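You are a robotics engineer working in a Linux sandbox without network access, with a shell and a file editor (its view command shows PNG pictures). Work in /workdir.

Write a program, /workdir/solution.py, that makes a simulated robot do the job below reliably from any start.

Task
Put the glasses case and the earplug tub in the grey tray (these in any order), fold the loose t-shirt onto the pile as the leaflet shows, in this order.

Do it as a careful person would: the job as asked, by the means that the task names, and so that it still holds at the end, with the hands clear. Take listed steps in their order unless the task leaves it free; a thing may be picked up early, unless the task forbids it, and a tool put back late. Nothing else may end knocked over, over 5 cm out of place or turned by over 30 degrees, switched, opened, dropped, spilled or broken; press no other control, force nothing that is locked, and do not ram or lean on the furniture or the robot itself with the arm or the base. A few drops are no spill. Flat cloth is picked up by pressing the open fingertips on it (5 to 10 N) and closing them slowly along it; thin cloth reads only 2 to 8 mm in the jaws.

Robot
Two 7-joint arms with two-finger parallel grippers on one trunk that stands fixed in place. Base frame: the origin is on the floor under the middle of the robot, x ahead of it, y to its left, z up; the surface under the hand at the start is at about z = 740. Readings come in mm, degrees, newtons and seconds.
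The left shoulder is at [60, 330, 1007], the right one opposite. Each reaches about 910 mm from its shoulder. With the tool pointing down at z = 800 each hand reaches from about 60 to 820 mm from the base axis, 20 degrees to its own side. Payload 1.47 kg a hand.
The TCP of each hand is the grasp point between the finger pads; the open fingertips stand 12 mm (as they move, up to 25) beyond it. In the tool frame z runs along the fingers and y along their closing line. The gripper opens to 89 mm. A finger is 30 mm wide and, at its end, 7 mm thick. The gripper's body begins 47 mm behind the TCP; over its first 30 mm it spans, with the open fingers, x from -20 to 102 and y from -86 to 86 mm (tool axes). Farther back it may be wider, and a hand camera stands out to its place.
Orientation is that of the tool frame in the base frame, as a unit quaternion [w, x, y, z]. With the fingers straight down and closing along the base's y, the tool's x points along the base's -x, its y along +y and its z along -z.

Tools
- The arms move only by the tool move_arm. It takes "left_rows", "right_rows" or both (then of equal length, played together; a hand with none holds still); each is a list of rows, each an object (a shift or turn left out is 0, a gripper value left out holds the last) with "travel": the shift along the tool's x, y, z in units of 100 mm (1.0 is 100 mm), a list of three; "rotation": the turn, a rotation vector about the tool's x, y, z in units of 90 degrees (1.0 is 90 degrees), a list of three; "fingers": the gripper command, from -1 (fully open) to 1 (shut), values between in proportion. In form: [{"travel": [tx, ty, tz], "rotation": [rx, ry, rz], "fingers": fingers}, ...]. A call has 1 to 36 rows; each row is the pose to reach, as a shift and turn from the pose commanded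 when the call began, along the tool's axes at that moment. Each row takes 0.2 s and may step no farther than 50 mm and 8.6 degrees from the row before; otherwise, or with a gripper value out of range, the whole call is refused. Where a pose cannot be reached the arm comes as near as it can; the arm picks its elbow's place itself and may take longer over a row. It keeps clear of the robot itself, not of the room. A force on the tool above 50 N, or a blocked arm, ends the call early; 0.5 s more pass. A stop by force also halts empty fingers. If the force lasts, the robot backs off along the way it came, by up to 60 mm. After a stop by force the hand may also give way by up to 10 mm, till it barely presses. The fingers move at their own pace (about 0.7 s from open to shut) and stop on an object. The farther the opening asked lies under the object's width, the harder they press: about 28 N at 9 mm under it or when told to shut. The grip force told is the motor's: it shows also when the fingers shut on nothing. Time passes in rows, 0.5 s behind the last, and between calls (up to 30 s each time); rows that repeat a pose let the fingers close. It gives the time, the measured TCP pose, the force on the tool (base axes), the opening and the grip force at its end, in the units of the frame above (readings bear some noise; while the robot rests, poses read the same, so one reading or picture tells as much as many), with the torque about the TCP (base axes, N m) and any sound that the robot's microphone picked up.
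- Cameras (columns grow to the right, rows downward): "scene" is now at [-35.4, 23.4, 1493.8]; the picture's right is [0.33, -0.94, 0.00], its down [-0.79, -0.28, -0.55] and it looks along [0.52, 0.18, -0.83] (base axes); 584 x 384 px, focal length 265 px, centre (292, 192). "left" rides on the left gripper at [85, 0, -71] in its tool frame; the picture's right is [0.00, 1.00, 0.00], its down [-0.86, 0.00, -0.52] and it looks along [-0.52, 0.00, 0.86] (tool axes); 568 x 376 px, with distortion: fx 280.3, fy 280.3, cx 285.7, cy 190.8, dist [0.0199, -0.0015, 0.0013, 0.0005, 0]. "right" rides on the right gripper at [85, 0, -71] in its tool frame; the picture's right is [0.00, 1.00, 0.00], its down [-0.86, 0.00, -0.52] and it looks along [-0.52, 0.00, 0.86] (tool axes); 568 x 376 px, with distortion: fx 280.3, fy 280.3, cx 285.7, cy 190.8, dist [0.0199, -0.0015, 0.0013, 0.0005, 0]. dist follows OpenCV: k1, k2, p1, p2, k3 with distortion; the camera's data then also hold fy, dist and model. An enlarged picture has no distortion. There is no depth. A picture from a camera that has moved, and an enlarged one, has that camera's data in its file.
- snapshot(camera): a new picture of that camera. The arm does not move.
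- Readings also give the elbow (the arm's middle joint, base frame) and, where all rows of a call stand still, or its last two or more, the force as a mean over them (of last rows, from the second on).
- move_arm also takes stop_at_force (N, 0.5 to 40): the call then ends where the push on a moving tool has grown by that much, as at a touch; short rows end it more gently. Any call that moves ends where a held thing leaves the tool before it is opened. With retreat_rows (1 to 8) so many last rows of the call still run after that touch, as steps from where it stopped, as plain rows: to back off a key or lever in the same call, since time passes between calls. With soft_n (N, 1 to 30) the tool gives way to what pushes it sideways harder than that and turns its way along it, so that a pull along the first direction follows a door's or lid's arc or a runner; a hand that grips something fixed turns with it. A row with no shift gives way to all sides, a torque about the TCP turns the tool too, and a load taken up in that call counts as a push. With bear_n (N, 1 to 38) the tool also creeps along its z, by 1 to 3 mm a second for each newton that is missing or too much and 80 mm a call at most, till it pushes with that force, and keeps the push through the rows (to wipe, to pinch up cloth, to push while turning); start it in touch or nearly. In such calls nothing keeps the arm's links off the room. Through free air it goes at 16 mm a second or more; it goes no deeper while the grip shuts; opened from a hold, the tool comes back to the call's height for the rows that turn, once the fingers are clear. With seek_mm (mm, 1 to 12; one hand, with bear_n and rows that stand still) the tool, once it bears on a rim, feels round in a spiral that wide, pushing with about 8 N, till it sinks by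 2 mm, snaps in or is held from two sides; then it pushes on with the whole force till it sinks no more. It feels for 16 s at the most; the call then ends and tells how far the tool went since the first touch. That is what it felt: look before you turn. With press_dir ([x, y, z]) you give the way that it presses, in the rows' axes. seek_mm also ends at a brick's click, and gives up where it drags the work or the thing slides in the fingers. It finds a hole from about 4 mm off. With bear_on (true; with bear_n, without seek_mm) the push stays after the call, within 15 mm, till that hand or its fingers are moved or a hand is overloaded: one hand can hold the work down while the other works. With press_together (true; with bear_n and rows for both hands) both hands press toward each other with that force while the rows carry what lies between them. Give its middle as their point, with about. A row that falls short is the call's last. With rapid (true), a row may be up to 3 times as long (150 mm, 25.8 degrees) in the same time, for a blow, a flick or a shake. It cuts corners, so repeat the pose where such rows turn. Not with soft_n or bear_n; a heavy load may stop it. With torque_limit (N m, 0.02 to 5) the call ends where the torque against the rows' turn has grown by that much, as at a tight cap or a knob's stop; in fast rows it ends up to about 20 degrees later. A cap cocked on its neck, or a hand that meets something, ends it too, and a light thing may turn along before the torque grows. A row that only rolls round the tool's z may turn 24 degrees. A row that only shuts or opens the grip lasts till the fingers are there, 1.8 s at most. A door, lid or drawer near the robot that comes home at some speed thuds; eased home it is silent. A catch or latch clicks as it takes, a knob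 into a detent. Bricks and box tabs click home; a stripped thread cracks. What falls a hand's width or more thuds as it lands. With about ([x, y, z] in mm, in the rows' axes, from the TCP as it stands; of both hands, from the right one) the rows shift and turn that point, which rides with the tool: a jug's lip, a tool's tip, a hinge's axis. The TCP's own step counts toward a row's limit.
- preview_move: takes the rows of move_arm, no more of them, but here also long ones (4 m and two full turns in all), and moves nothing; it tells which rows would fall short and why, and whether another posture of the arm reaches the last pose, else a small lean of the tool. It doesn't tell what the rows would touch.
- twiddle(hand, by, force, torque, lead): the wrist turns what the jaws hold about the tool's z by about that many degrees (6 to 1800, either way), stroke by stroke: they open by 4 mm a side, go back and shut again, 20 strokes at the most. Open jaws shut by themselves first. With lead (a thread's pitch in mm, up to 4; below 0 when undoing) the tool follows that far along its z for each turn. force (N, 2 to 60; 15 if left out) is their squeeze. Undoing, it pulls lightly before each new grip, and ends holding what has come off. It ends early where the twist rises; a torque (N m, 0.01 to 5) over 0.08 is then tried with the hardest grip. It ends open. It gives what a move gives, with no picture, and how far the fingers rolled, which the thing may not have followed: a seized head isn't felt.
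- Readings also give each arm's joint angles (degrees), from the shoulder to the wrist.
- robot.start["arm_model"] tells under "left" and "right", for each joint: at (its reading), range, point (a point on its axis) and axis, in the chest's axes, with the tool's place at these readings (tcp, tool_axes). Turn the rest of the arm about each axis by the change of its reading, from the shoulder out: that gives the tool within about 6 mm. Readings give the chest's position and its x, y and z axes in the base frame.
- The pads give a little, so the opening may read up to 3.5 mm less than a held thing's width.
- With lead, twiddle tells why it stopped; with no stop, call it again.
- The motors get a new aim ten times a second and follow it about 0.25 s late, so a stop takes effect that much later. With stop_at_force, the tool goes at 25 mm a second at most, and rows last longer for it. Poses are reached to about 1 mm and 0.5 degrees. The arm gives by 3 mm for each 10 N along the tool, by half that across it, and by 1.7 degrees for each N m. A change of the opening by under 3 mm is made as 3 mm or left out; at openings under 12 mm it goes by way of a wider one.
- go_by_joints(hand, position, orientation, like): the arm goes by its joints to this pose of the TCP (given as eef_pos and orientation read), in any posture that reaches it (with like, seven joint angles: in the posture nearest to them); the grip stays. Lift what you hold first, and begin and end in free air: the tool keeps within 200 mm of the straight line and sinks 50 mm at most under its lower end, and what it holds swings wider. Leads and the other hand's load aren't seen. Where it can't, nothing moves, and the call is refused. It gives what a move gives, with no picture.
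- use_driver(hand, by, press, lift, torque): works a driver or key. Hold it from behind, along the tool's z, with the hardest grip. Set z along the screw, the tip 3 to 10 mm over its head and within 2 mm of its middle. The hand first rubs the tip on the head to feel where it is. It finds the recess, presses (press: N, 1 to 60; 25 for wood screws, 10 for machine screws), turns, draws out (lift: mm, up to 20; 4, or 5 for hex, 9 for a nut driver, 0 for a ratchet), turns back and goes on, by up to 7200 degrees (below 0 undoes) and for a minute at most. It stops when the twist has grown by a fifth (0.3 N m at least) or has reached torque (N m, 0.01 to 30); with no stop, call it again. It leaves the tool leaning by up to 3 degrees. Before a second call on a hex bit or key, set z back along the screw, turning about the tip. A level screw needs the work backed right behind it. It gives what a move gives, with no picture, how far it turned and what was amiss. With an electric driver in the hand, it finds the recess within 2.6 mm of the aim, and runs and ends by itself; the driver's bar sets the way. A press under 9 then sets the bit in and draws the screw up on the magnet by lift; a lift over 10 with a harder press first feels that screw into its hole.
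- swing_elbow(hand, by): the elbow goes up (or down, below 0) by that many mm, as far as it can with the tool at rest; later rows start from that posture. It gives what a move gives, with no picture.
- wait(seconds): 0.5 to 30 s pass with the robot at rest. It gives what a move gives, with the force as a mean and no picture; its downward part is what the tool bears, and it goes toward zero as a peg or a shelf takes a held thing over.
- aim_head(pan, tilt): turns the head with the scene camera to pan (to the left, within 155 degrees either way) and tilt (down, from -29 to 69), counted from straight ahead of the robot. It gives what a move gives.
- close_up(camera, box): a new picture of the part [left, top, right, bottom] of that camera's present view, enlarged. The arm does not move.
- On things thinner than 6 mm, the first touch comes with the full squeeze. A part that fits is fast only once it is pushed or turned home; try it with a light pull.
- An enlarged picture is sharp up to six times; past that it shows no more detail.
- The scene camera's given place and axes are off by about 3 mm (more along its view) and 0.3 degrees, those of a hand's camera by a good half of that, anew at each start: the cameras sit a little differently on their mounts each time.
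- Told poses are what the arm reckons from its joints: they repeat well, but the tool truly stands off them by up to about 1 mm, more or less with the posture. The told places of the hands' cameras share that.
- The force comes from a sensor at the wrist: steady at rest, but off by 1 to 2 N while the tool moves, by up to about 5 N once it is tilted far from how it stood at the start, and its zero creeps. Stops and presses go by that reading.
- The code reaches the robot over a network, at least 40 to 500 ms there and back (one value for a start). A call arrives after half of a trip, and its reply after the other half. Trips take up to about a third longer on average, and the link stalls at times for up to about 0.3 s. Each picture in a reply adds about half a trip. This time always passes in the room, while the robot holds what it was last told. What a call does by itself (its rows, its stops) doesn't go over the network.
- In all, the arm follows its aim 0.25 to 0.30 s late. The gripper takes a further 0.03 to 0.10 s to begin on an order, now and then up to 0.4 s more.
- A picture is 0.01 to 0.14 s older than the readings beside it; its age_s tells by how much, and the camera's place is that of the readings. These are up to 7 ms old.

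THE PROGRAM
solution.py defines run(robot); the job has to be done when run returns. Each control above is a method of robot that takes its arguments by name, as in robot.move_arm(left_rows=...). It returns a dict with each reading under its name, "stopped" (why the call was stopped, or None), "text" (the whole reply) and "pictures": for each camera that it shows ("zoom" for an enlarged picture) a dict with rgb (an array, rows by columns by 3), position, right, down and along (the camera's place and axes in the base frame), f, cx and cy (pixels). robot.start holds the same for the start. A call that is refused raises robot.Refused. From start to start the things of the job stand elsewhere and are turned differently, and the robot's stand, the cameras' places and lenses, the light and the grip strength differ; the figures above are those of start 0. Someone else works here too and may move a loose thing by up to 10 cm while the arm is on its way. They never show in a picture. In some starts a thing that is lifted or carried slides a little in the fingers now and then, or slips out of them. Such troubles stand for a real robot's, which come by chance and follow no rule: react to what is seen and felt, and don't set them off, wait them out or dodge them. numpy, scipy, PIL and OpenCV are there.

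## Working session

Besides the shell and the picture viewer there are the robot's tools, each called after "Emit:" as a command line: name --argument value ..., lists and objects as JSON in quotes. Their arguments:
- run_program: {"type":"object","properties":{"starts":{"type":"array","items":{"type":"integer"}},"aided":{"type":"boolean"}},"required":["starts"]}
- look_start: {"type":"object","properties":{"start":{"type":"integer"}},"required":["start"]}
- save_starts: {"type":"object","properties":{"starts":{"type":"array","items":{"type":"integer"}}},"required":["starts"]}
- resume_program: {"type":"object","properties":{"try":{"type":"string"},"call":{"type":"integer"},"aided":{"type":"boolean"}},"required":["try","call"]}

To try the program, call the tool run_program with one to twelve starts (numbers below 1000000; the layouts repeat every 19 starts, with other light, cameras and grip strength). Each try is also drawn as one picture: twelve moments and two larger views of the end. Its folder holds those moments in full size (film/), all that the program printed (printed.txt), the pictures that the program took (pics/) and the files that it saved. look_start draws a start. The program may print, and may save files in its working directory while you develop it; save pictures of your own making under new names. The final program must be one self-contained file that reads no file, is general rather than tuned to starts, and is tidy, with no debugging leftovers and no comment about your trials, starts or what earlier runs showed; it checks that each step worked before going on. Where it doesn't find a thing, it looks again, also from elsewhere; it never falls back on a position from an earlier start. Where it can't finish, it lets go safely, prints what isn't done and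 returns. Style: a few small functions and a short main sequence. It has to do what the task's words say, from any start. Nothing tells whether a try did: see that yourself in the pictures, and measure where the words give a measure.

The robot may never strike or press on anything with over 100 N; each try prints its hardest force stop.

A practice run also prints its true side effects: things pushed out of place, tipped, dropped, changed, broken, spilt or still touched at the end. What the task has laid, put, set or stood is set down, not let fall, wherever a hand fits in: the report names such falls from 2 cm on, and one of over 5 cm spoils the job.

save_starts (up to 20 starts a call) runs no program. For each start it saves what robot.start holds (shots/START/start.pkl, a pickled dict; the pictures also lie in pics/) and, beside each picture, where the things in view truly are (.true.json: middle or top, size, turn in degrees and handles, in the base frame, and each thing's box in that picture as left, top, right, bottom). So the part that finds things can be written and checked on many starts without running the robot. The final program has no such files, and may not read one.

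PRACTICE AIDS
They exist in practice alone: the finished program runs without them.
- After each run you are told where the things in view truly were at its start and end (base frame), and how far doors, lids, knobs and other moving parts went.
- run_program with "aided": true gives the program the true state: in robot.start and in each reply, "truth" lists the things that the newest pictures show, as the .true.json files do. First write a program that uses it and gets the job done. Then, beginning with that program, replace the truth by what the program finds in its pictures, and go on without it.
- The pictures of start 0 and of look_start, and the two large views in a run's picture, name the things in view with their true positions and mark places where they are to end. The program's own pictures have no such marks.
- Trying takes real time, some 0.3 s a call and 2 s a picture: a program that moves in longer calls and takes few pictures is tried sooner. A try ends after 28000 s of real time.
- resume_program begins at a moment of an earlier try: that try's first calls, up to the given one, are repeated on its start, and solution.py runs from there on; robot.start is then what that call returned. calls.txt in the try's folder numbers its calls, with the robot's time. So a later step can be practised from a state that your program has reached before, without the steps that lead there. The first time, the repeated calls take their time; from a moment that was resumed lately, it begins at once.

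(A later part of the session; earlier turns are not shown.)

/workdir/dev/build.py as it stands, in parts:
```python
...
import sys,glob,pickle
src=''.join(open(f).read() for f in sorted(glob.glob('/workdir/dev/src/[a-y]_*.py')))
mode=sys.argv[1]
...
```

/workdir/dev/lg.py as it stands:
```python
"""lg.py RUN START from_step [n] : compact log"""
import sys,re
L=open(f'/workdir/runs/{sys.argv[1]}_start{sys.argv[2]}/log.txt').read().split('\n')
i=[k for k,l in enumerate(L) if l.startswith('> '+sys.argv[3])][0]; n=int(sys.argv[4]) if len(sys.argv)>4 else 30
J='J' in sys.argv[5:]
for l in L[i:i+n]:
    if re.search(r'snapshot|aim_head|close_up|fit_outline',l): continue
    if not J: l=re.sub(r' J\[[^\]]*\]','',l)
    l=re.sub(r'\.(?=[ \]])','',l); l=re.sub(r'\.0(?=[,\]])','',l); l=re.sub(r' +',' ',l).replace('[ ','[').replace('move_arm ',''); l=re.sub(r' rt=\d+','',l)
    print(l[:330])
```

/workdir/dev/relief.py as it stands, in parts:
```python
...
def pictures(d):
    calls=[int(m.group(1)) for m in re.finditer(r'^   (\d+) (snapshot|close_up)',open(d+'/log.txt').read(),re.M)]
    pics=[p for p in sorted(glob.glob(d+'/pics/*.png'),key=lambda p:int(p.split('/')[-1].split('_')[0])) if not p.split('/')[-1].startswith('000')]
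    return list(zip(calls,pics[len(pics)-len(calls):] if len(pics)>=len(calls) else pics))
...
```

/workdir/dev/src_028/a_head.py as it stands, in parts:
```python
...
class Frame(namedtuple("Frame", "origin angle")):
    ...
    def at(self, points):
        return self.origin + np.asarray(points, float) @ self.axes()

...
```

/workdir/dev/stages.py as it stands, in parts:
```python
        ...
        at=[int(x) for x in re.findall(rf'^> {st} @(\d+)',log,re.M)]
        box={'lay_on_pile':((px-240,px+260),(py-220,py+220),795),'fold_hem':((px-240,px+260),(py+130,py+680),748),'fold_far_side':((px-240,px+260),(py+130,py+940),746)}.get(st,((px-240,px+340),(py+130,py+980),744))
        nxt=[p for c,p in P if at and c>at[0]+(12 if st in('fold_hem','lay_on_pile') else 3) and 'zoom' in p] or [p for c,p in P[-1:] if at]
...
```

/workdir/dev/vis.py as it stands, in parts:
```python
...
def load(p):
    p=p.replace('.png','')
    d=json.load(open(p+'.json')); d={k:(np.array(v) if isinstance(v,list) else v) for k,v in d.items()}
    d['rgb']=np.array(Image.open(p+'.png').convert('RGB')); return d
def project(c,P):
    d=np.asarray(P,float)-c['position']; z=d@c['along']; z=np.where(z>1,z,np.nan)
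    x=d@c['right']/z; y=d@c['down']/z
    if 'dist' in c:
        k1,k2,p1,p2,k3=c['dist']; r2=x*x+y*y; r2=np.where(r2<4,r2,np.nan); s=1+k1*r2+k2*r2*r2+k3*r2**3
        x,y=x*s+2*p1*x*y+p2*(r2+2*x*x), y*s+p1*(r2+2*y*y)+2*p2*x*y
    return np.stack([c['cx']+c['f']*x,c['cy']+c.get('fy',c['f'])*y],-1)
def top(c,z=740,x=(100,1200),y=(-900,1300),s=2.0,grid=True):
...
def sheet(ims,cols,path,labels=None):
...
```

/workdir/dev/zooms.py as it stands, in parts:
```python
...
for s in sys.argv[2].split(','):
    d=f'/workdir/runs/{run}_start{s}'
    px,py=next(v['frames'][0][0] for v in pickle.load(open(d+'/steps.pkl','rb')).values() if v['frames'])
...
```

```bash
cd /workdir; for s in 0 1 2 13 17 5 3 8 4 6 10 14; do echo "== $s"; grep -E "pulls|repinch|size|collar|near_side|hanging" runs/029_start$s/log.txt | sed 's/array//g; s/  */ /g' | tr '\n' ';' | cut -c1-700; echo; done; sed -i 's/(py+130,py+980),744))/(max(py+130,-30),max(py+980,830)),744))/; s/((px-240,px+260),(py+130,py+940),746)/((px-240,px+260),(max(py+130,-30),max(py+940,790)),746)/; s/((px-240,px+340)/((max(px-240,230),max(px+340,810))/' dev/stages.py; python3 dev/stages.py 029 turn_over,fold_far_side,fold_hem all 2.6
```

```text
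== 0
 pulls [0.3, 0.1, 0.4, 0.6, 1.2, 1.6]; repinch [708. 60.] [718. 53.] [620. 74.]; pulls [-0.5, -0.4, -0.2, 0.1, 0.7, 1.1];

== 1
 pulls [0.6, 0.7, 0.9, 0.8, 1.4, 1.9, 2.7, 3.0]; repinch [708. -0.] [744. 61.] [644. 60.]; pulls [0.7, 0.9, 0.9, 1.0, 1.4, 1.6, 2.5, 3.2]; near_side [-97. -88.] {'left': ([127., 265.]), 'right': ([664., 208.])}; pulls [0.0, 0.3, 0.2, 0.4, 0.7, 1.3, 1.9, 2.9]; size 709 264; pulls [-0.1, 0.2, 0.4, 0.4, 0.4, 0.3, 0.4, 0.3]; collar 33.0 -129.0 117.0; size 348 310; pulls [0.6, 0.7, 1.7, 2.6, 4.3]; hanging 264.4161109199233 227.21996185917703;

== 2
 pulls [0.8, 0.9, 1.1, 1.2, 1.6, 1.9, 2.5]; repinch [792. 16.] [806. 29.] [706. 28.]; pulls [0.7, 1.0, 1.3, 1.4, 2.0, 2.3]; near_side [-101. -100.] {'left': ([111., 265.]), 'right': ([660., 194.])}; pulls [0.5, 0.2, 0.5, 1.0, 1.3, 1.9]; size 698 271; pulls [-0.3, -0.1, -0.2, -0.3, 0.0, -0.2, 0.0, 0.4]; collar 25.0 -133.0 111.0; size 352 292; pulls [-0.1, 0.0, 0.1, 0.4, 1.3, 2.3]; hanging 279.3395222639829 264.0213601709561;

== 13
 pulls [0.9, 1.1, 1.2, 1.4, 1.4, 1.8, 2.2, 2.5];

== 17
 pulls [0.8, 0.9, 1.2, 1.6, 2.0, 2.5, 3.0, 3.9];

== 5
 pulls [0.3, 0.3, 0.6, 0.6, 1.0, 1.6, 2.1]; repinch [708. 9.] [727. 11.] [634. 28.]; pulls [0.2, 0.3, 0.8, 1.5, 2.1]; near_side [-96. -71.] {'left': ([143., 280.]), 'right': ([666., 205.])}; pulls [0.0, -0.0, 0.1, 0.1, 0.2, 0.3, 0.5, 1.3]; size 705 262; pulls [0.2, 0.1, 0.4, 0.1, 0.4, 0.2, 0.2, 0.5]; collar 14.0 -142.0 116.0; size 347 283; pulls [0.2, 0.2, 0.4, 0.3, 0.5, 0.7, 1.5, 2.2]; hanging 271.81594428890713 257.4057517759406;

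== 3
 pulls [0.2, 0.7, 0.5, 1.1, 1.5, 1.6, 2.3, 3.1];

== 8
 pulls [0.3, 0.5, 0.5, 1.1, 1.1, 1.9]; repinch [708. 25.] [734. 29.] [634. 34.]; pulls [0.6, 0.6, 1.0, 1.7];

== 4
 pulls [0.6, 0.5, 0.7, 0.5, 1.1, 1.6]; repinch [708. 25.] [734. 31.] [636. 52.]; pulls [0.5, 0.2, 0.7, 0.9, 1.4];

== 6
 pulls [1.0, 0.9, 1.5, 1.6, 2.1]; repinch [739. 37.] [747. 48.] [648. 42.]; pulls [0.7, 1.1, 1.1, 1.4, 2.0];

== 10
 pulls [0.6, 0.7, 1.0, 1.5, 1.9, 2.8, 3.3, 4.2]; repinch [744. 6.] [768. 81.] [668. 74.]; pulls [0.8, 0.8, 0.7, 0.9, 0.8, 1.1, 1.1, 1.4]; near_side [-92. -54.] {'left': ([127., 265.]), 'right': ([675., 211.])}; pulls [0.5, 0.3, 0.7, 0.9, 1.4, 2.0, 2.6, 3.2]; size 706 254;

== 14
 pulls [0.6, 0.3, 0.4, 0.8, 1.6, 1.8, 2.7]; repinch [708. 21.] [733. 34.] [634. 38.]; pulls [0.2, 0.2, 0.6, 0.8, 1.5, 2.4]; near_side [-113. -107.] {'left': ([136., 280.]), 'right': ([660., 228.])}; pulls [0.1, 0.1, 0.4, 0.3, 0.5, 1.0, 1.3, 1.7]; size 698 279; pulls [0.2, 0.3, 0.2, 0.3, 0.8, 0.9, 1.5, 2.3]; collar 12.0 -138.0 133.0; size 353 305; pulls [0.1, 0.1, 0.7, 1.5, 2.9]; hanging 264.6580809580115 255.84296835692072;
```

View /tmp/a.png

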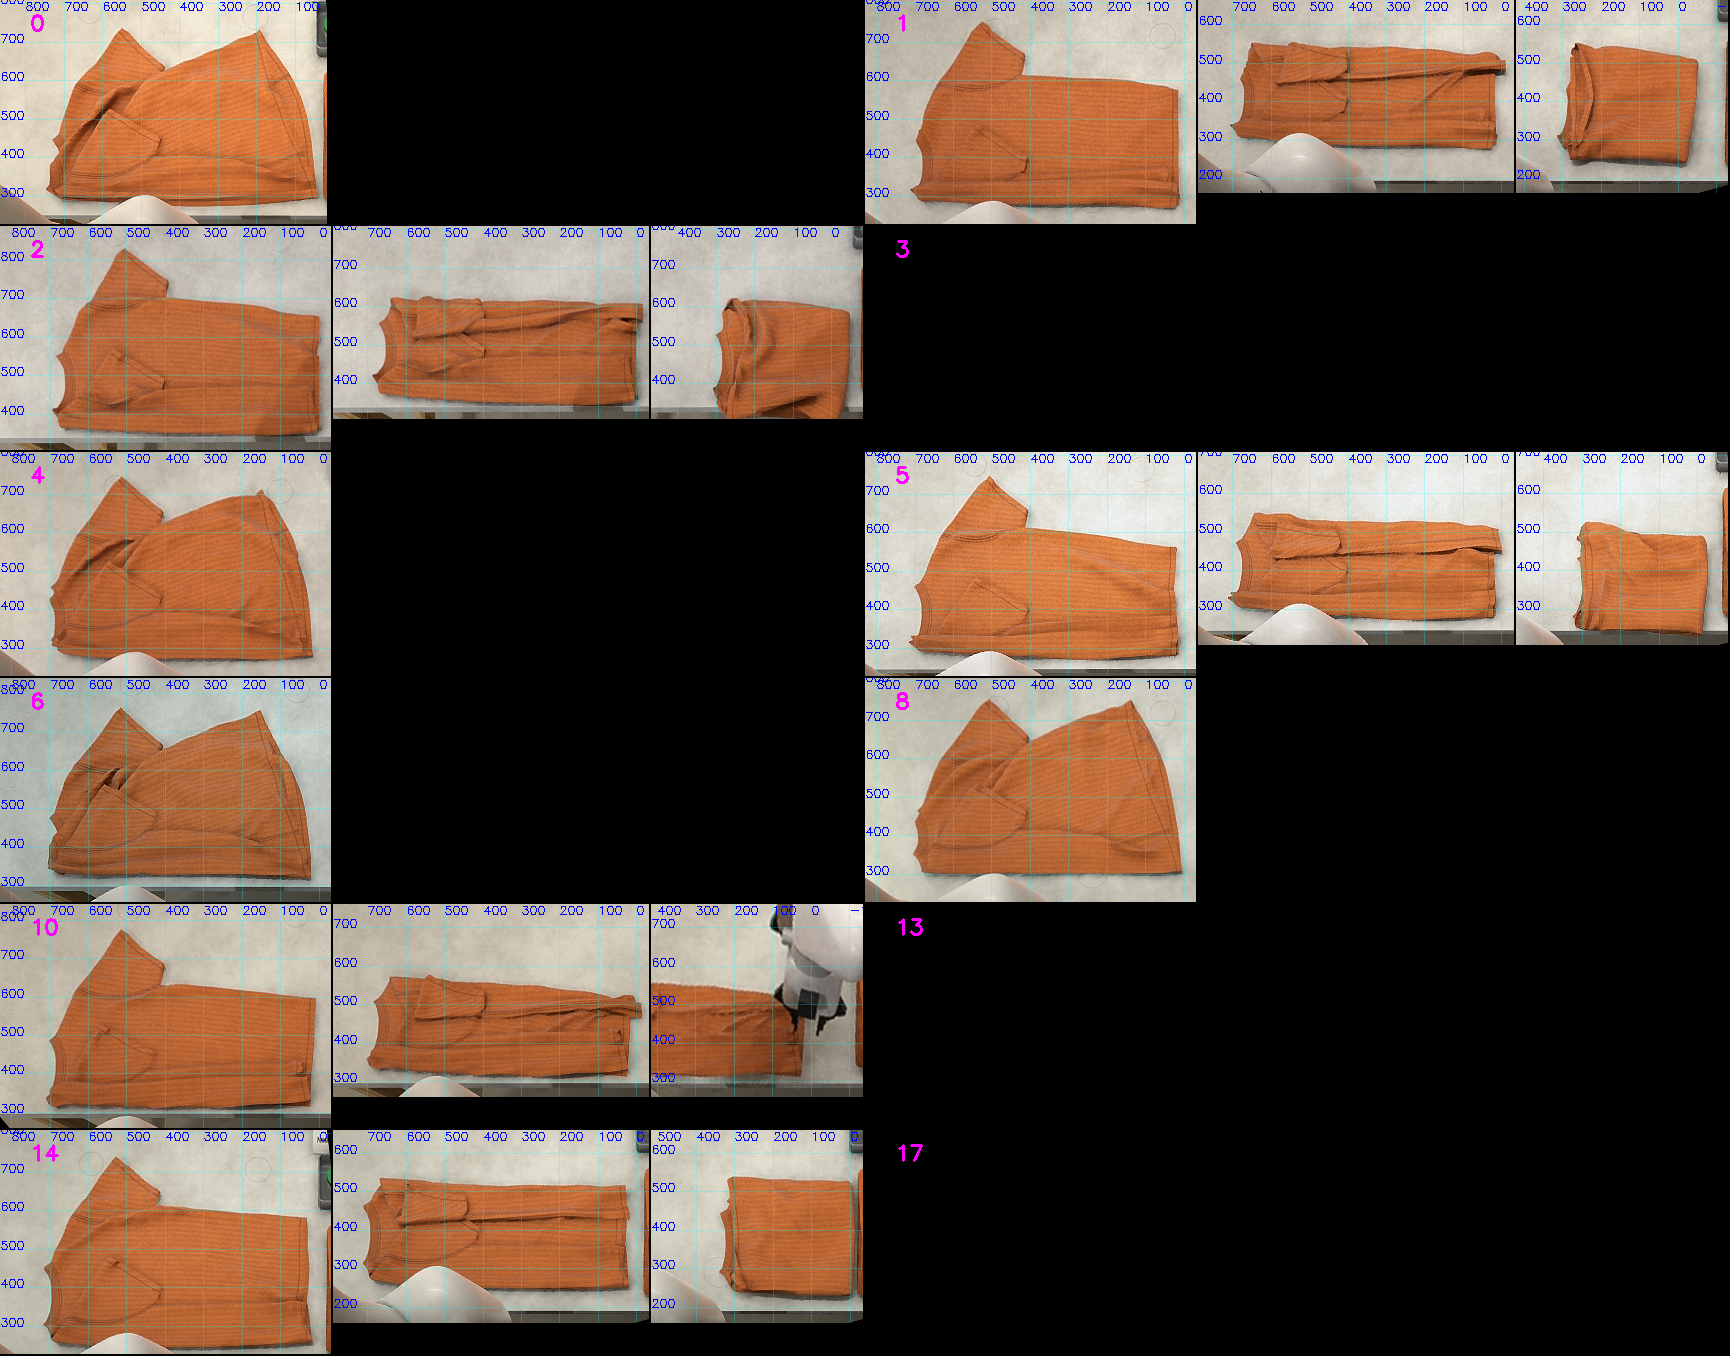

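```bash
cd /workdir; cat > dev/widths.py <<'E'
"""widths.py RUN step : jaw widths while shut, per start"""
import sys,glob,re
for d in sorted(glob.glob(f'/workdir/runs/{sys.argv[1]}_start*'),key=lambda d:int(d.split('start')[-1])):
    L=open(d+'/log.txt').read(); out=[]
    for st in sys.argv[2].split(','):
        for m in re.finditer(rf'^> {st} .*?(?=^> (?!measure_strip)|\Z)',L,re.M|re.S):
            o=st[:6]
            for h in 'lr':
                w=[float(x) for x in re.findall(rf'\|{h} \[[^\]]*\] F\[[^\]]*\] w([\d.]+)',m.group(0))]; w=[x for x in w if x<25]
                if w: o+=f" {h}:{w[0]}>{w[min(1,len(w)-1)]}>{w[-1]}"
            out.append(o)
    print(d.split('start')[-1],' | '.join(out))
E
python3 dev/widths.py 029 free_hem,turn_over,fold_far_side,fold_hem,lay_on_pile
cat > dev/hand.py <<'E'
"""hand.py RUN step starts camera [nth] [mm/px] [half] [z] -> /tmp/a.png : hand camera picture in a step, from above, with the pinch that follows"""
import sys,glob,re,pickle; sys.path.insert(0,'/workdir/dev')
from vis import *; from relief import pictures
run,step,starts,cams=sys.argv[1:5]; a=sys.argv[5:]+[None]*4
nth=int(a[0] or 0); S=float(a[1] or 0.8); H=float(a[2] or 120); Z=float(a[3] or 744); ims=[];L=[]
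for s in starts.split(','):
    d=f'/workdir/runs/{s}' if 'start' in s else f'/workdir/runs/{run}_start{s}'; log=open(d+'/log.txt').read(); at=re.findall(rf'^> {step} @(\d+)',log,re.M)
    if not at: continue
    for cam in cams.split(','):
        P=[(c,p) for c,p in pictures(d) if c>int(at[0]) and cam in p.split('/')[-1]]
        P=[(c,p) for c,p in P if load(p)['position'][2]<1080]
        if len(P)<=nth: continue
        c,p=P[nth]; rest=log[log.index(f'   {c} snapshot'):]
        m=next((np.array(x.split(),float) for x in re.findall(rf'\|{cam[0]} \[([^\]]*)\]',rest) if float(x.split()[2])<800),None)
        pic=load(p)
        if m is None: m=pic['position']+pic['along']*(pic['position'][2]-744)/-pic['along'][2]
        im=top(pic,z=Z,x=(m[0]-H,m[0]+H),y=(m[1]-H,m[1]+H),s=S,grid=False); cv2.drawMarker(im,(int(H/S),)*2,(0,0,255),cv2.MARKER_CROSS,int(36/S),1)
        ims.append(im); L.append(s+cam[0])
sheet(ims,max(1,1800//ims[0].shape[1]),'/tmp/a.png',L)
E
python3 dev/hand.py 029 turn_over 0,4,6,8,1,2,5,10,14 right 0 0.8 140
```

```text
0 free_h l:5.1>4.8>4.8 r:6.1>5.8>5.1 | turn_o l:4.8>4.8>4.5 r:2.9>2.9>2.9
1 free_h l:4.2>4.2>3.4 r:5.3>4.2>4.2 | turn_o l:3.4>3.4>3.4 r:6.5>5.3>3.0 | fold_f l:4.9>2.7>2.7 r:3.4>3.4>3.4 | fold_h l:4.2>3.4>3.4 r:6.8>4.9>4.6 | lay_on l:7.6>6.8>6.8 r:8.4>7.6>6.8
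2 free_h l:3.6>2.7>2.7 r:4.5>3.9>3.6 | turn_o l:2.7>2.7>2.7 r:3.6>2.7>2.7 | fold_f l:4.8>4.5>3.9 r:3.9>3.6>3.6 | fold_h l:3.9>3.9>3.6 r:6.0>3.9>4.5 | lay_on l:8.1>6.3>4.8 r:6.9>4.8>4.8
3 free_h l:5.3>4.4>0.0 r:4.1>3.2>3.2
4 free_h l:5.1>4.8>4.4 r:4.8>4.4>4.4 | turn_o l:4.1>4.1>2.7 r:4.4>4.1>3.7
5 free_h l:4.0>4.0>4.0 r:4.8>4.0>4.0 | turn_o l:4.0>4.0>4.0 r:5.2>2.4>2.0 | fold_f l:2.0>2.0>2.0 r:3.6>3.2>3.2 | fold_h l:4.0>3.6>3.6 r:4.4>4.0>4.0 | lay_on l:3.2>2.8>2.8 r:6.8>6.0>5.6
6 free_h l:4.4>4.0>4.0 r:4.0>4.0>3.6 | turn_o l:4.0>4.0>3.6 r:2.8>2.8>2.8
8 free_h l:4.2>4.2>3.0 r:4.6>4.2>4.2 | turn_o l:2.7>2.7>2.7 r:3.0>2.7>2.7
10 free_h l:3.6>3.2>3.2 r:6.0>4.1>4.1 | turn_o l:3.2>3.2>2.7 r:4.8>4.4>4.1 | fold_f l:4.1>3.2>2.7 r:5.3>2.7>2.7 | fold_h
13 free_h l:4.0>3.6>3.2 r:4.3>2.9>2.9
14 free_h l:3.5>3.5>3.5 r:4.0>4.0>4.0 | turn_o l:3.5>3.5>3.2 r:3.5>3.2>3.2 | fold_f l:3.2>3.2>3.2 r:3.2>3.2>2.9 | fold_h l:2.9>2.4>2.9 r:3.2>2.9>2.9 | lay_on l:7.2>6.1>4.8 r:8.3>8.0>7.7
17 free_h l:2.8>2.4>2.4 r:4.4>4.0>3.6
```

View /tmp/a.png

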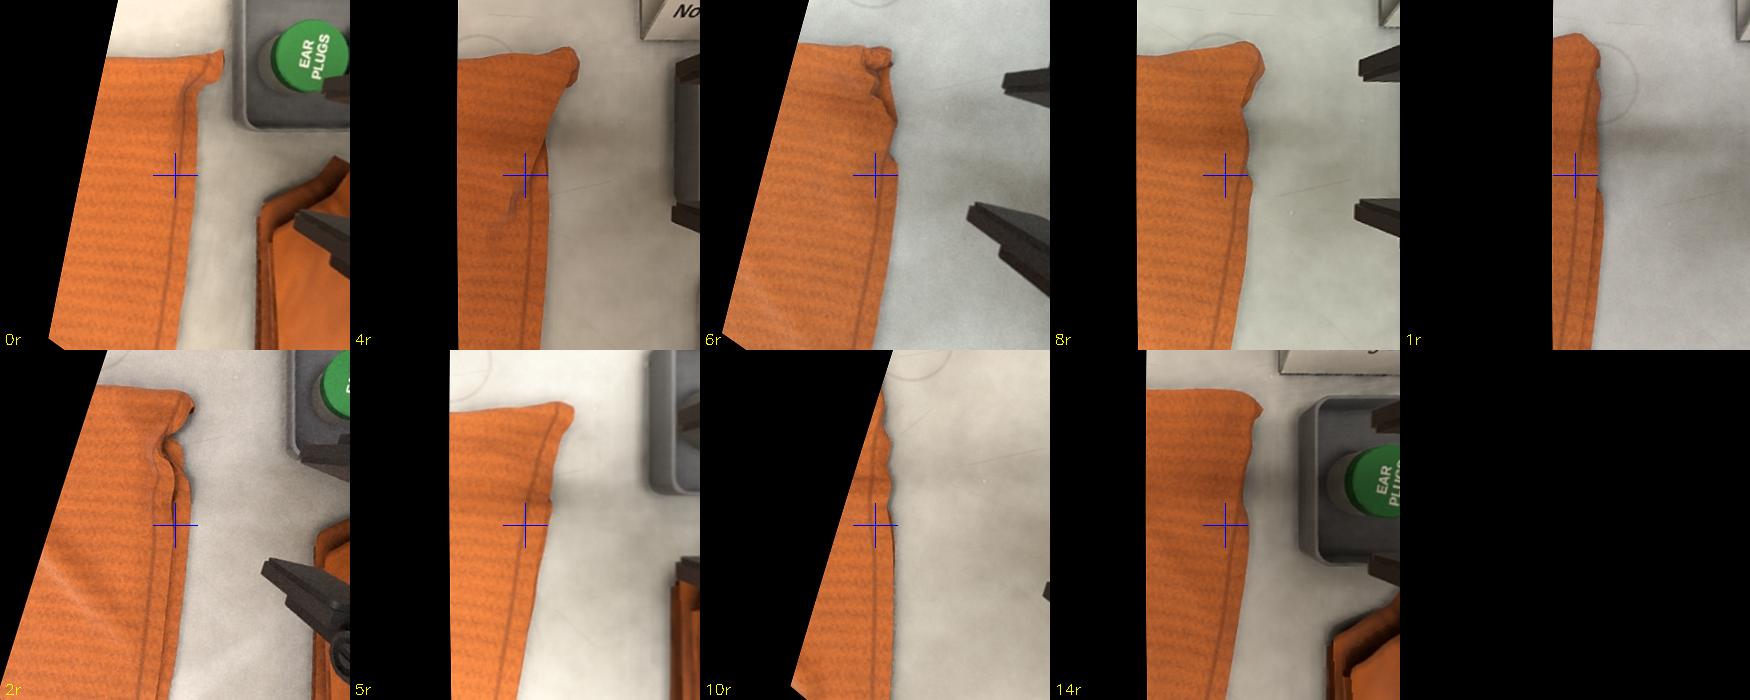

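```bash
cd /workdir; python3 dev/hand.py 029 lay_on_pile 14,1,2,5 left,right 0 0.5 100 752; cp /tmp/a.png /tmp/c.png; python3 dev/relief.py 029 strip,packet 14,5 2; python3 dev/lg.py 029 14 lay_on_pile 60 | tail -32 | cut -c1-150
```

```text
['14 med10 p95 22 p99 58', '14 med24 p95 36 p99 54', '5 med18 p95 28 p99 34', '5 med32 p95 44 p99 46']
 233 n7 t=418.4 |l [451 400 1055] F[-0 -0 -0] w39.7 |r [450 -250 1054] F[0 -0 -0] w40.0 
 size 353 305
 = measure_strip (F([386 164],-92.0))
 234 n14 t=421.9 |l [538 316 894] F[-0 -0 0] w39.7 |r [250 309 895] F[0 -0 0] w40.0 
 237 n4 t=424.1 |l [498 285 773] F[-0 -1 1] w59.5 |r [272 282 774] F[0 -1 2] w60.0 
 238 n7 t=426.1 |l [498 284 769] F[-2 -1 7] w60.8 |r [272 282 770] F[-0 -2 8] w61.1 
 239 n3 t=433.4 |l [501 283 773] F[0 -4 13] w7.2 |r [274 283 774] F[0 -2 12] w8.3 
 240 n12 t=437.6 |l [489 78 1109] F[-0 -0 -1] w6.1 |r [266 88 1112] F[0 -0 -1] w8.0 
 241 n1 t=438.6 |l [490 80 1119] F[-0 -0 -1] w6.1 |r [266 88 1118] F[0 -0 -1] w8.0 
 242 n1 t=440.3 |l [493 78 1119] F[-0 -0 -1] w6.1 |r [262 88 1119] F[0 -0 -1] w8.0 
 243 n1 t=441.2 |l [498 79 1119] F[-1 -0 -0] w6.1 |r [258 88 1119] F[1 0 -1] w8.0 
 244 n1 t=442.1 |l [502 80 1119] F[-2 -0 -1] w6.1 |r [254 88 1118] F[2 0 -1] w8.0 
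 245 n1 t=443.0 |l [505 79 1118] F[-3 0 -1] w6.1 |r [250 88 1119] F[3 -0 -1] w8.0 
 pulls [0.1, 0.1, 0.7, 1.5, 2.9]
 = tauten 255.84
 hanging 264.6580809580115 255.84296835692072
 246 n16 t=447.0 |l [194 -35 1107] F[-0 -3 -0] w4.8 |r [198 -290 1107] F[-1 2 -1] w7.2 
 truth {'top_z': 1126, 'own_corners': [[193, -47, 1082], [181, -261, 1096], [131, -221, 899], [159, -212, 620]], 'neck': [170, -298, 987]}
 249 n27 t=453.6 |l [490 -34 827] F[-1 -3 -0] w4.8 |r [490 -289 826] F[-2 2 2] w7.7 
 truth {'top_z': 846, 'own_corners': [[489, -46, 802], [471, -260, 814], [321, -177, 809], [153, -190, 629]], 'neck': [390, -297, 816]}
 252 n1 t=455.4 |l [490 -31 827] F[-0 -0 -0] w40.0 |r [490 -291 825] F[0 0 -0] w39.7 
 253 n3 t=456.7 |l [507 -35 860] F[0 -0 0] w40.0 |r [508 -289 860] F[0 0 -1] w39.7 
 254 n2 t=457.8 |l [507 -33 914] F[0 -0 -0] w40.0 |r [508 -290 914] F[-0 -0 -0] w39.7 
 = fold_shirt 1.00
 255 n1 t=458.7 |l [507 -34 914] F[0 -0 -0] w40.0 |r [509 -289 914] F[-0 -0 -0] w39.7 
 256 n11 t=462.4 |l [450 400 1054] F[-0 -0 0] w40.0 |r [450 -250 1055] F[-0 -0 -0] w39.7 
 257 go_by_joints n0 t=464.1 |r [450 -250 1054] F[-0 -0 0] w39.7 
 258 go_by_joints n0 t=465.9 |l [450 399 1053] F[0 0 -0] w40.0 
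 259 n8 t=468.2 |l [280 701 1081] F[-0 -0 -0] w40.0 |r [290 -450 1124] F[0 0 -0] w39.7 
 truth {'top_z': 840, 'own_corners': [[518, -40, 800], [527, -250, 800], [321, -176, 809], [154, -189, 626]], 'neck': [386, -296, 816]}
 263 n8 t=472.9 |l [449 401 1054] F[-0 -0 0] w40.0 |r [452 -251 1053] F[-0 -0 0] w39.7 
 stereo pile 263
```

View /tmp/c.png

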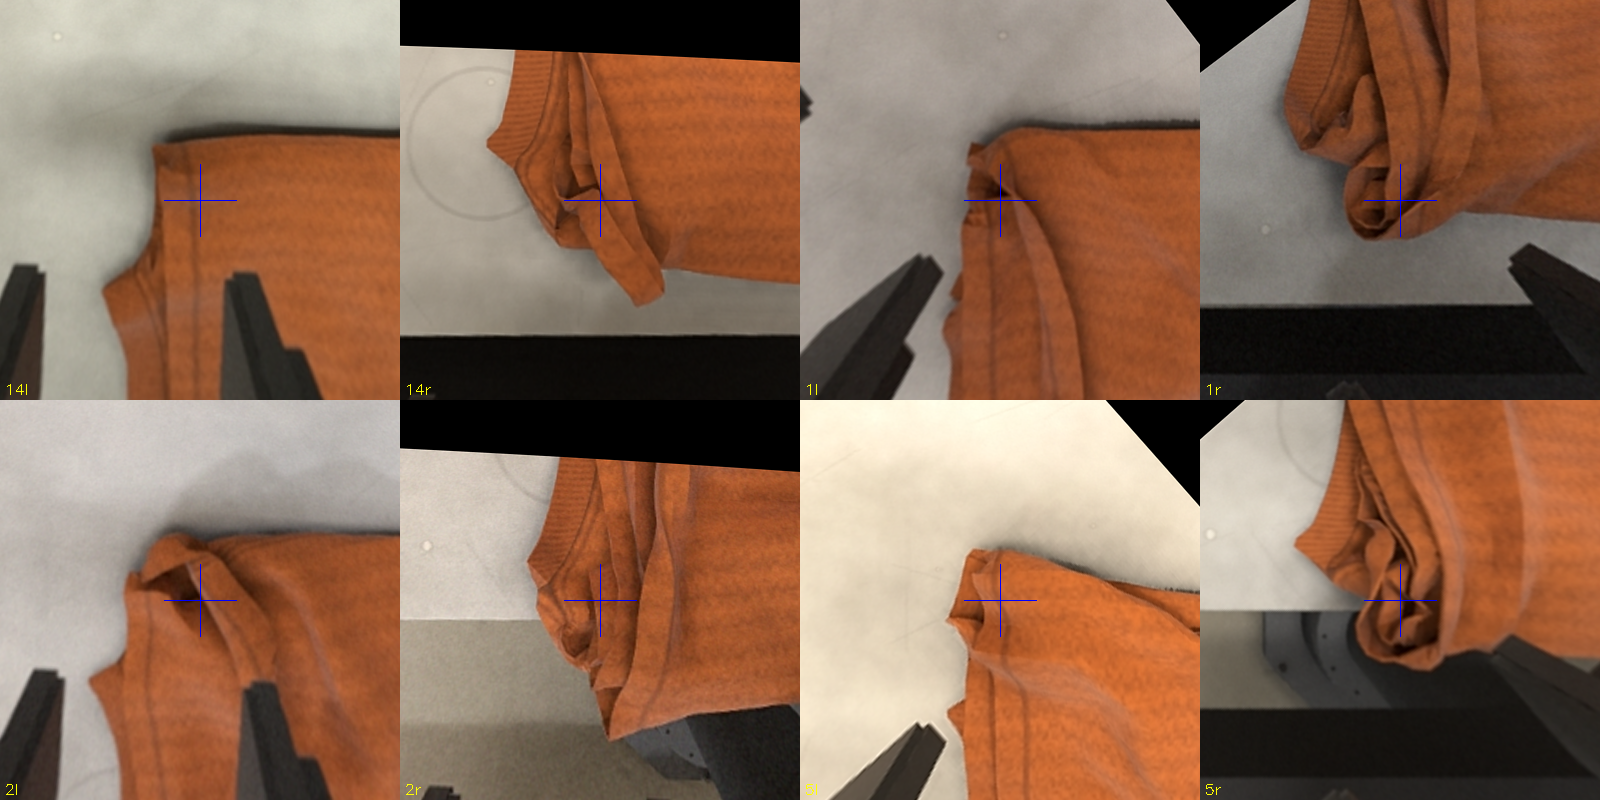

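View /tmp/b.png

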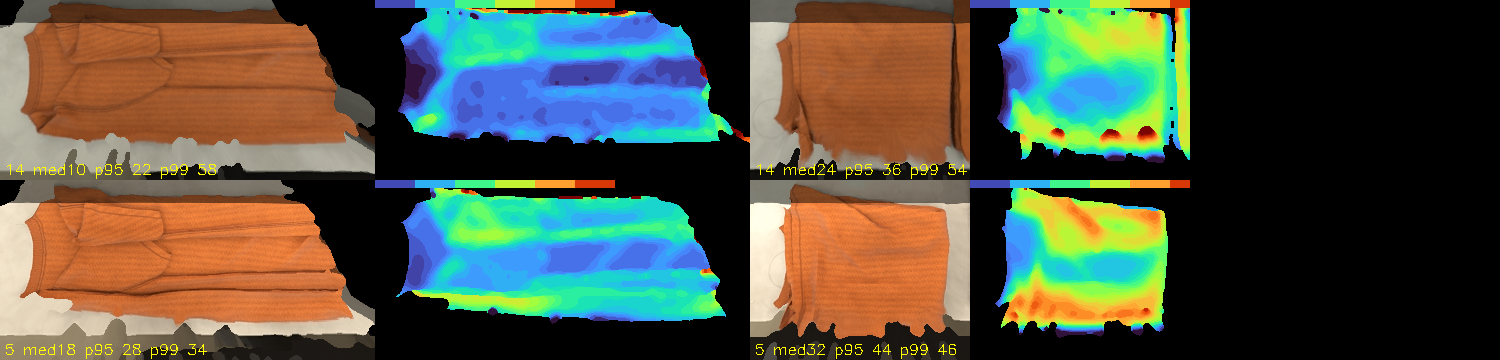

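```bash
cd /workdir; for r in 025 026; do for s in 0 1 2 5 13 17; do head -1 runs/${r}_start$s/log.txt | cut -c1-160; done; done; sed -n '/^def turn_over/,/^def spread/p' runs/026_start1/solution.py; python3 dev/stages.py 026 turn_over,fold_far_side,fold_hem,lay_on_pile all 2.6
```

```text
   1 go_by_joints n0 t=3.6 rt=2 |r [ 450. -250. 1054.] F[ 0.  0. -0.] w89.0 J[ 12. -16.   0. 119.   0.  77.   2.]   
   1 go_by_joints n0 t=3.6 rt=2 |r [ 450. -250. 1053.] F[0. 0. 0.] w88.9 J[ 12. -16.   0. 119.  -0.  77.   2.]   
   1 go_by_joints n0 t=3.7 rt=2 |r [ 450. -250. 1054.] F[-0.  0.  0.] w88.8 J[ 13. -16.  -1. 119.  -0.  77.   2.]   
   1 go_by_joints n0 t=3.7 rt=2 |r [ 450. -250. 1054.] F[-0.  0.  0.] w88.8 J[ 12. -16.  -0. 119.   0.  77.   2.]   
   1 go_by_joints n0 t=3.8 rt=2 |r [ 450. -250. 1054.] F[-0.  1.  0.] w88.9 J[ 14. -16.  -2. 119.  -0.  77.   2.]   
   1 go_by_joints n0 t=3.6 rt=2 |r [ 450. -250. 1054.] F[ 0. -0.  0.] w88.8 J[ 14. -16.  -2. 119.  -1.  77.   2.]   
start 0 {'near': 'a', 'lane': 65, 'pull': 0, 'deep': 12}
start 1 {'near': 'c', 'lane': 65, 'pull': -5, 'deep': 20}
start 2 {'near': 'c', 'lane': 65, 'pull': -5, 'deep': 12}
start 5 {'near': 'b', 'lane': 65, 'pull': 10, 'deep': 20}
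start 13 {'near': 'a', 'lane': 45, 'pull': 0, 'deep': 20}
start 17 {'near': 'a', 'lane': 65, 'pull': 10, 'deep': 12}
def turn_over(arms, pile, shirt):
    """Lifts the shirt by its far shoulder and hem, and lays it on its other face with that side folded in."""
    bench, heading = bench_of(pile), shirt.angle + 180
    grip = (54, 172)
    seen = look_closely(arms, pile, {LEFT: (shirt.at(grip), heading), RIGHT: (shirt.at((630, 190)), heading)})
    shoulder, _ = fit_outline(seen[LEFT], trace(NECK + (8, -20), NECK, SHOULDER, (SHOULDER * 3 + SLEEVE) / 4), [shirt])
    hem = corner(seen[RIGHT], shirt.angle + 35).at((22, 0))
    if V["near"] == "a":
        along, across = shirt.local(GRID[seen[RIGHT]]).T
        lane = across[along > 580].max() - V["lane"]
        hem = shirt.at((along[np.abs(across - lane) < 4].max() - 12, lane))
    pinch(arms, {LEFT: (shoulder.at(grip), heading), RIGHT: (hem, heading)})
    span = np.linalg.norm(shoulder.at(grip) - hem) + V["pull"]

    def hold(x, h, lean, flap, span):
        share = min(h / 500, 1)
        return {LEFT: drawn_in(LEFT, aim(bench.at((x, 665)), TABLE_Z + h, 90, (lean, 0))),
                RIGHT: drawn_in(RIGHT, aim(bench.at((x - flap * (1 - share), 665 - span)), TABLE_Z + h + flap * (0.45 + 0.6 * share), 90, (lean / 2, 0)))}

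    flap = 0 if V["near"] == "a" else 55
    arms.move({LEFT: aim(bench.at((350, 590)), TABLE_Z + 210, 65), RIGHT: aim(bench.at((150, 665 - span)), TABLE_Z + 210, 90)},
              hold(420, 535, 40, flap, span), *[hold(515 - drape(500, h), h, 15 + h / 15, flap, span) for h in (515, 430, 330, 230, 130, 55, 20)],
              step=40)
    if flap:
        arms.move(*[{RIGHT: aim(bench.at((x, 665 - span)), TABLE_Z + h, 90, (lean, 0))}
                    for x, h, lean in ((-10, 68, 0), (35, 55, -12), (63, 22, -25))], step=30)
    check_hold(arms, HANDS)
    if V["near"] == "c":
        let_go(arms, {RIGHT: 0})
        end = bench.at((20, 650 - span))
        end = end_point(look_closely(arms, pile, {RIGHT: (end, 90)})[RIGHT], Frame(0, 180), 1)
        pinch(arms, {RIGHT: (end + (4, 0), 90)})
        span = bench.at((0, 665))[1] - end[1] + 10
        arms.move(*[hold(515 - drape(500, h), h, 15, 0, span) for h in (60, 130, 230, 300, 230, 130, 55, 20)], step=40)
    let_go(arms, {LEFT: 180, RIGHT: 0 if V["near"] == "b" else 180})


def spread_face_down(arms, pile):
```

View /tmp/a.png

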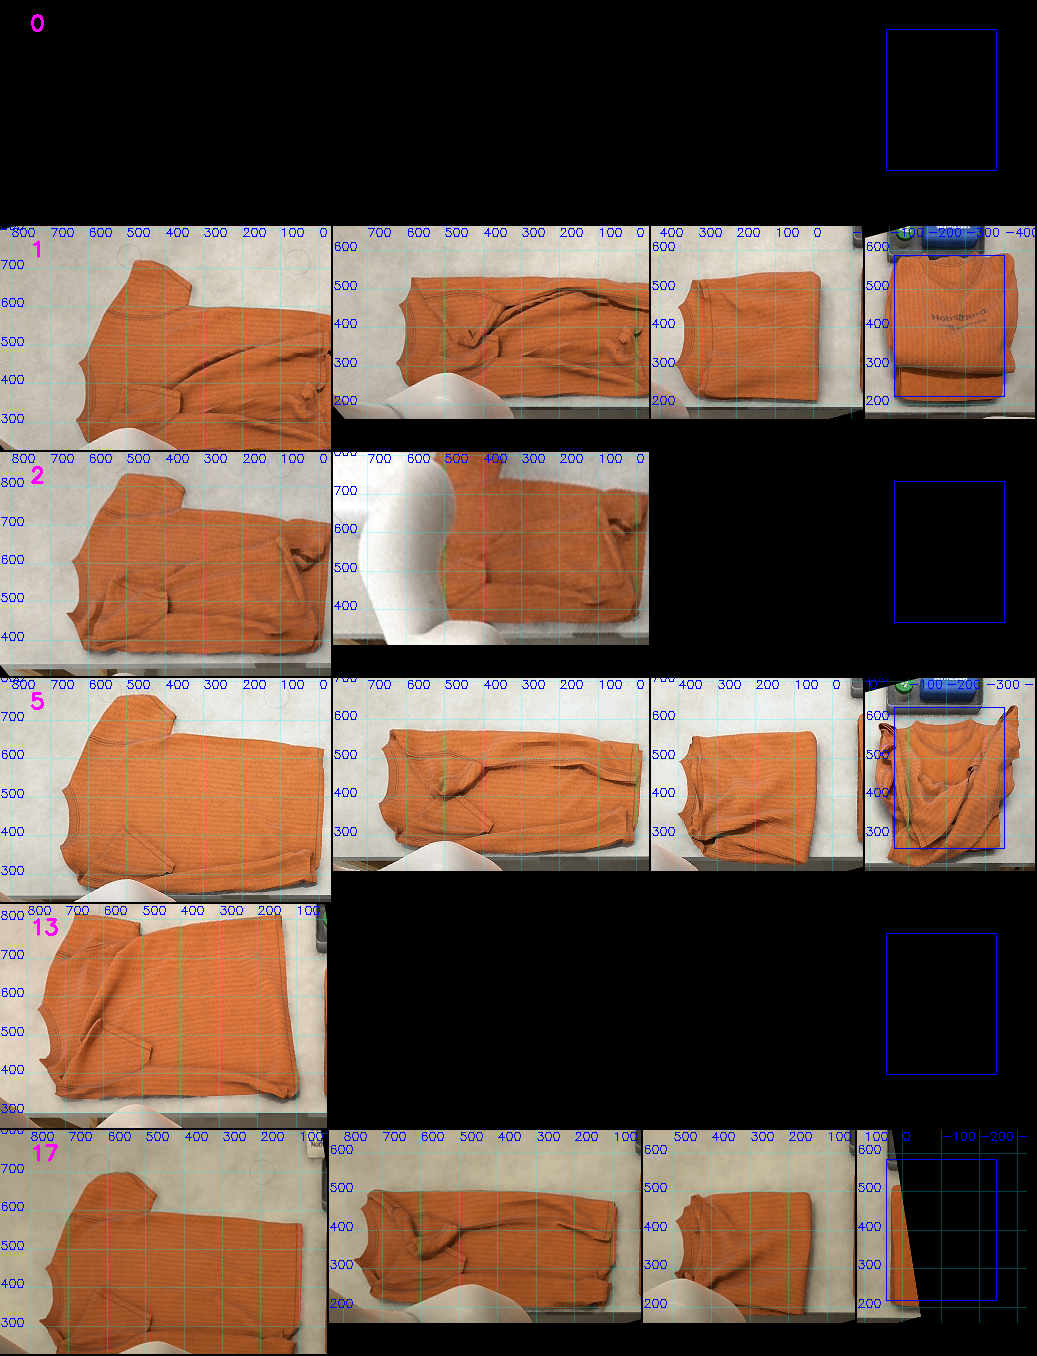

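```bash
cd /workdir; python3 - <<'E'
import re,glob
for d in sorted(glob.glob('runs/029_start*'),key=lambda d:int(d.split('start')[-1])):
    L=open(d+'/log.txt').read(); o=[]
    for m in re.finditer(r'pulls (\[.*?\])\n  = tauten ([\d.]+)',L):
        p=eval(m.group(1)); n=len(p); end=float(m.group(2)); steps=n-1 if (p[-1]-min(p))>eval(L.split('\n')[0].split(' ',2)[2])['pull'] else n
        s0=end-8*steps; k=next((i for i,x in enumerate(p) if x-sum(p[:2])/2>0.55),9); o.append(f"{s0:.0f}+{8*k}={s0+8*k:.0f}")
    print(d[14:],*o)
E
python3 dev/lg.py 029 13 free_hem 26 J | tail -9 | cut -c1-330;  python3 dev/lg.py 029 17 free_hem 26 J | tail -7| cut -c1-330; python3 dev/lg.py 029 10 fold_hem 40 J | tail -14 | cut -c1-250
```

```text
0 581+32=613 603+32=635
1 590+32=622 582+32=614 540+40=580 185+72=257 195+16=211
2 590+32=622 614+32=646 553+24=577 193+56=249 224+32=256
3 593+24=617
4 588+40=628 590+32=622
5 596+32=628 614+24=638 528+56=584 186+72=258 201+48=249
6 585+24=609 600+32=632
8 589+24=613 608+24=632
10 592+24=616 568+56=624 550+32=582
13 582+40=622
14 585+32=617 604+24=628 526+40=566 218+40=258 224+16=240
17 593+24=617
 = tauten 637.82
 135 n24 t=287.9 |l [722 698 786] F[0 -2 1] w3.6 J[-32 63 6 55 -6 48 63] |r [724 60 798] F[-2 2 14] w2.9 J[24 63 13 55 -16 46 -52] 
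 136 n1 t=290.0 |l [721 697 779] F[0 -1 0] w3.6 J[-32 63 5 56 -6 47 63] |r [717 58 769] F[-0 2 1] w2.9 J[24 64 13 57 -16 44 -53] stopped in row 1 (right hand): the force on the tool passed its limit at 50 N (the readings are from after the stop); the commanded pose is now the measured one NOTE stops so far: 1, the hardest at 50 
 137 n1 t=291.5 |r [717 58 771] F[-1 1 3] w40.0 J[23 64 13 57 -16 44 -53] NOTE stops so far: 1, the hardest at 50 N
 138 n4 t=293.3 |r [719 58 910] F[-0 1 -0] w39.6 J[23 52 15 56 -14 54 -54] NOTE stops so far: 1, the hardest at 50 N
 139 n17 t=298.3 |r [292 -450 1123] F[-0 0 -0] w39.6 J[-11 -42 -10 126 -6 95 -9] NOTE stops so far: 1, the hardest at 50 N
 140 n7 t=300.6 |l [716 695 1062] F[-0 -0 -0] w3.6 J[-32 39 4 56 -4 58 62] NOTE stops so far: 1, the hardest at 50 N
 141 n28 t=307.9 |l [542 363 806] F[0 -0 0] w3.2 J[-20 17 16 125 -7 39 21] NOTE stops so far: 1, the hardest at 50 N
 142 n1 t=310.2 |l [541 363 806] F[0 0 0] w40.3 J[-20 17 16 125 -7 38 21] NOTE stops so far: 1, the hardest at 50 N
 138 n1 t=267.7 |l [687 705 782] F[0 -2 0] w2.4 J[-25 61 -11 56 12 55 54] |r [692 57 797] F[0 3 23] w3.6 J[22 61 18 56 -19 54 -50] 
 139 n1 t=269.0 |l [689 704 783] F[0 -2 1] w2.4 J[-25 62 -11 56 12 56 55] |r [692 59 797] F[-1 2 5] w4.0 J[23 62 18 55 -18 55 -51] stopped in row 1 (right hand): the arm was blocked; the commanded pose is now the measured one NOTE stops so far: 1 stopped in row 1 (right hand): the arm was blocked; the commanded pose is now the m
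 140 n1 t=269.9 |l [687 705 784] F[0 -3 0] w2.4 J[-25 61 -11 56 12 56 54] |r [692 58 797] F[1 5 14] w3.6 J[23 62 18 55 -19 55 -51] NOTE stops so far: 1
 141 n1 t=272.1 |r [692 58 799] F[0 1 3] w39.6 J[23 61 18 55 -18 55 -51] NOTE stops so far: 1
 142 n3 t=273.4 |r [684 52 896] F[-0 0 0] w40.0 J[21 52 19 57 -17 62 -51] NOTE stops so far: 1
 143 n1 t=274.4 |r [687 56 913] F[0 1 0] w40.0 J[22 51 19 55 -17 63 -52] NOTE stops so far: 1
 144 n16 t=278.5 |r [290 -451 1124] F[0 0 -0] w40.0 J[-15 -41 -8 125 -5 96 -11] NOTE stops so far: 1
 208 n1 t=386.4 |l [500 6 907] F[0 2 -2] w39.6 J[2 19 37 108 -12 55 37] |r [356 5 908] F[0 -2 -2] w39.6 J[26 -2 21 130 6 50 55] stopped in row 1 (left hand): the force on the tool passed its limit at 61 N (the readings are from after the stop) (hand 
Traceback (most recent call last):
 File "solution.py", line 830, in fold_shirt
 fold_hem(arms, pile)
 ~~~~~~~~^^^^^^^^^^^^
 File "solution.py", line 907, in g
 r = f(*a, **k)
 File "solution.py", line 773, in fold_hem
 seen = look_closely(arms, pile, {hand: (end_point(mask, strip, sides[hand]), heading) for hand in HANDS})
 File "solution.py", line 588, in look_closely
 arms.move({hand: low[hand] + np.r_[leaned(low[hand][4:]).apply([0, 0, 130])[0], 0, 0, 0] for hand in spots})
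 ~~~~~~~~~^^^^^^^^^^^^^^^^^^^^^^^^^^^^^^^^^^^^^^^^^^^^^^^^^^^^^^^^^^^^^^^^^^^^^^^^^^^^^^^^^^^^^^^^^^^^^^^^^^^
 File "solution.py", line 410, in move
 raise Setback(f"an arm stopped short: {self.reading['stopped'] or 'out of reach'}")
```

```bash
cd /workdir; python3 dev/hand.py x lay_on_pile 026_start1,026_start5,028_start5,027_start1,027_start2 left,right 0 0.5 85 750; for r in 026 027 028; do python3 dev/widths.py $r lay_on_pile | grep l:; done; sed -n '/^def lay_on_pile/,/^def fold_shirt/p' runs/026_start1/solution.py; python3 dev/lg.py 026 1 lay_on_pile 40 | tail -16 | cut -c1-150
```

```text
1 lay_on l:6.1>4.6>4.6 r:7.6>6.5>6.5
5 lay_on l:4.4>4.0>4.4 r:5.2>4.4>4.4
1 lay_on l:3.4>3.0>3.0 r:4.2>4.2>3.4
2 lay_on l:8.4>8.1>7.5 r:8.1>7.5>7.5
5 lay_on l:2.0>2.0>2.0 r:4.4>4.4>4.4
def lay_on_pile(arms, pile):
    """Step 4: lifts the packet by its shoulders, and lays it on the pile from the near end, which turns it over."""
    packet, mask = measure_strip(arms, pile, PILE_LENGTH)
    heading, hanging = packet.angle + 90, PILE_LENGTH - 60
    splay = {LEFT: -45, RIGHT: 45}
    seen = look_closely(arms, pile, {hand: (corner(mask, heading + 90 + 1.2 * splay[hand]).origin, heading + splay[hand]) for hand in HANDS})
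    grips = {hand: corner(seen[hand], heading + 90 + 1.2 * splay[hand]).at((V["deep"], 0)) for hand in HANDS}
    pinch(arms, {hand: (grips[hand], heading + splay[hand]) for hand in HANDS}, opening=54)
    middle, span = (grips[LEFT] + grips[RIGHT]) / 2, np.linalg.norm(grips[LEFT] - grips[RIGHT]) - 15

    def holding(point, z, heading, lean=(0, 0)):
        return {hand: target + [0, 0, 0, splay[hand], 0, 0] for hand, target in side_by_side(point, z, heading, span, lean).items()}

    def laying(h):
        return holding(pile.at((-PILE_LENGTH / 2 + drape(hanging, h), 0)), PILE_Z + h, pile.angle + 90)

    over_fold = middle - 200 * unit(heading + 90)
    arms.move(holding(middle - 20 * unit(heading + 90), TABLE_Z + 120, heading), holding(over_fold, TABLE_Z + 380, heading),
              holding(pile.at((-20, 150)), PILE_Z + 370, heading + 50), laying(360), *map(laying, (305, 260, 200, 120, 60, 20)), step=35)
    check_hold(arms, HANDS)
    let_go(arms, {LEFT: 45, RIGHT: -45})


def fold_shirt(arms, pile):
 176 n4 t=344.0 |l [492 300 774] F[0 0 0] w54.0 |r [244 296 772] F[0 0 0] w54.0 
 177 n7 t=346.1 |l [492 300 767] F[-2 0 8] w55.1 |r [244 296 767] F[0 -1 8] w54.7 
 178 n3 t=353.0 |l [493 297 770] F[-4 -2 13] w6.1 |r [248 297 769] F[4 -2 12] w7.6 
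 179 n35 t=360.8 |l [278 -143 1070] F[-0 -0 -0] w4.6 |r [273 -375 1068] F[-0 1 -0] w6.5 
 180 n14 t=364.3 |l [522 -140 824] F[-0 -0 2] w4.6 |r [522 -374 824] F[-0 0 2] w6.5 
 181 n1 t=365.4 |l [522 -139 822] F[0 0 0] w27.7 |r [521 -374 824] F[1 0 1] w27.4 
 182 n3 t=366.7 |l [552 -111 831] F[-0 -0 0] w27.7 |r [552 -406 830] F[-0 0 0] w27.7 
 183 n2 t=368.0 |l [553 -109 904] F[1 0 0] w27.7 |r [552 -406 904] F[0 1 0] w27.7 
 184 n1 t=368.9 |l [553 -110 904] F[-0 1 -0] w27.7 |r [552 -406 904] F[0 0 0] w27.7 
 185 n17 t=373.0 |l [448 400 1051] F[0 0 -0] w27.7 |r [451 -250 1053] F[1 0 0] w27.7 
 186 go_by_joints n0 t=374.5 |r [450 -250 1054] F[0 0 0] w27.7 
 187 go_by_joints n0 t=375.4 |l [450 400 1054] F[0 0 0] w27.7 
 188 n8 t=378.5 |l [280 699 1079] F[0 0 -0] w27.7 |r [290 -450 1124] F[0 0 0] w27.7 
 truth {'top_z': 835, 'own_corners': [[547, -157, 785], [488, -370, 785], [458, -277, 782], [407, -233, 782]], 'neck': [594, -260, 782]}
 truth {'top_z': 835, 'own_corners': [[547, -157, 785], [488, -370, 785], [458, -277, 782], [407, -233, 782]], 'neck': [594, -260, 782]}
```

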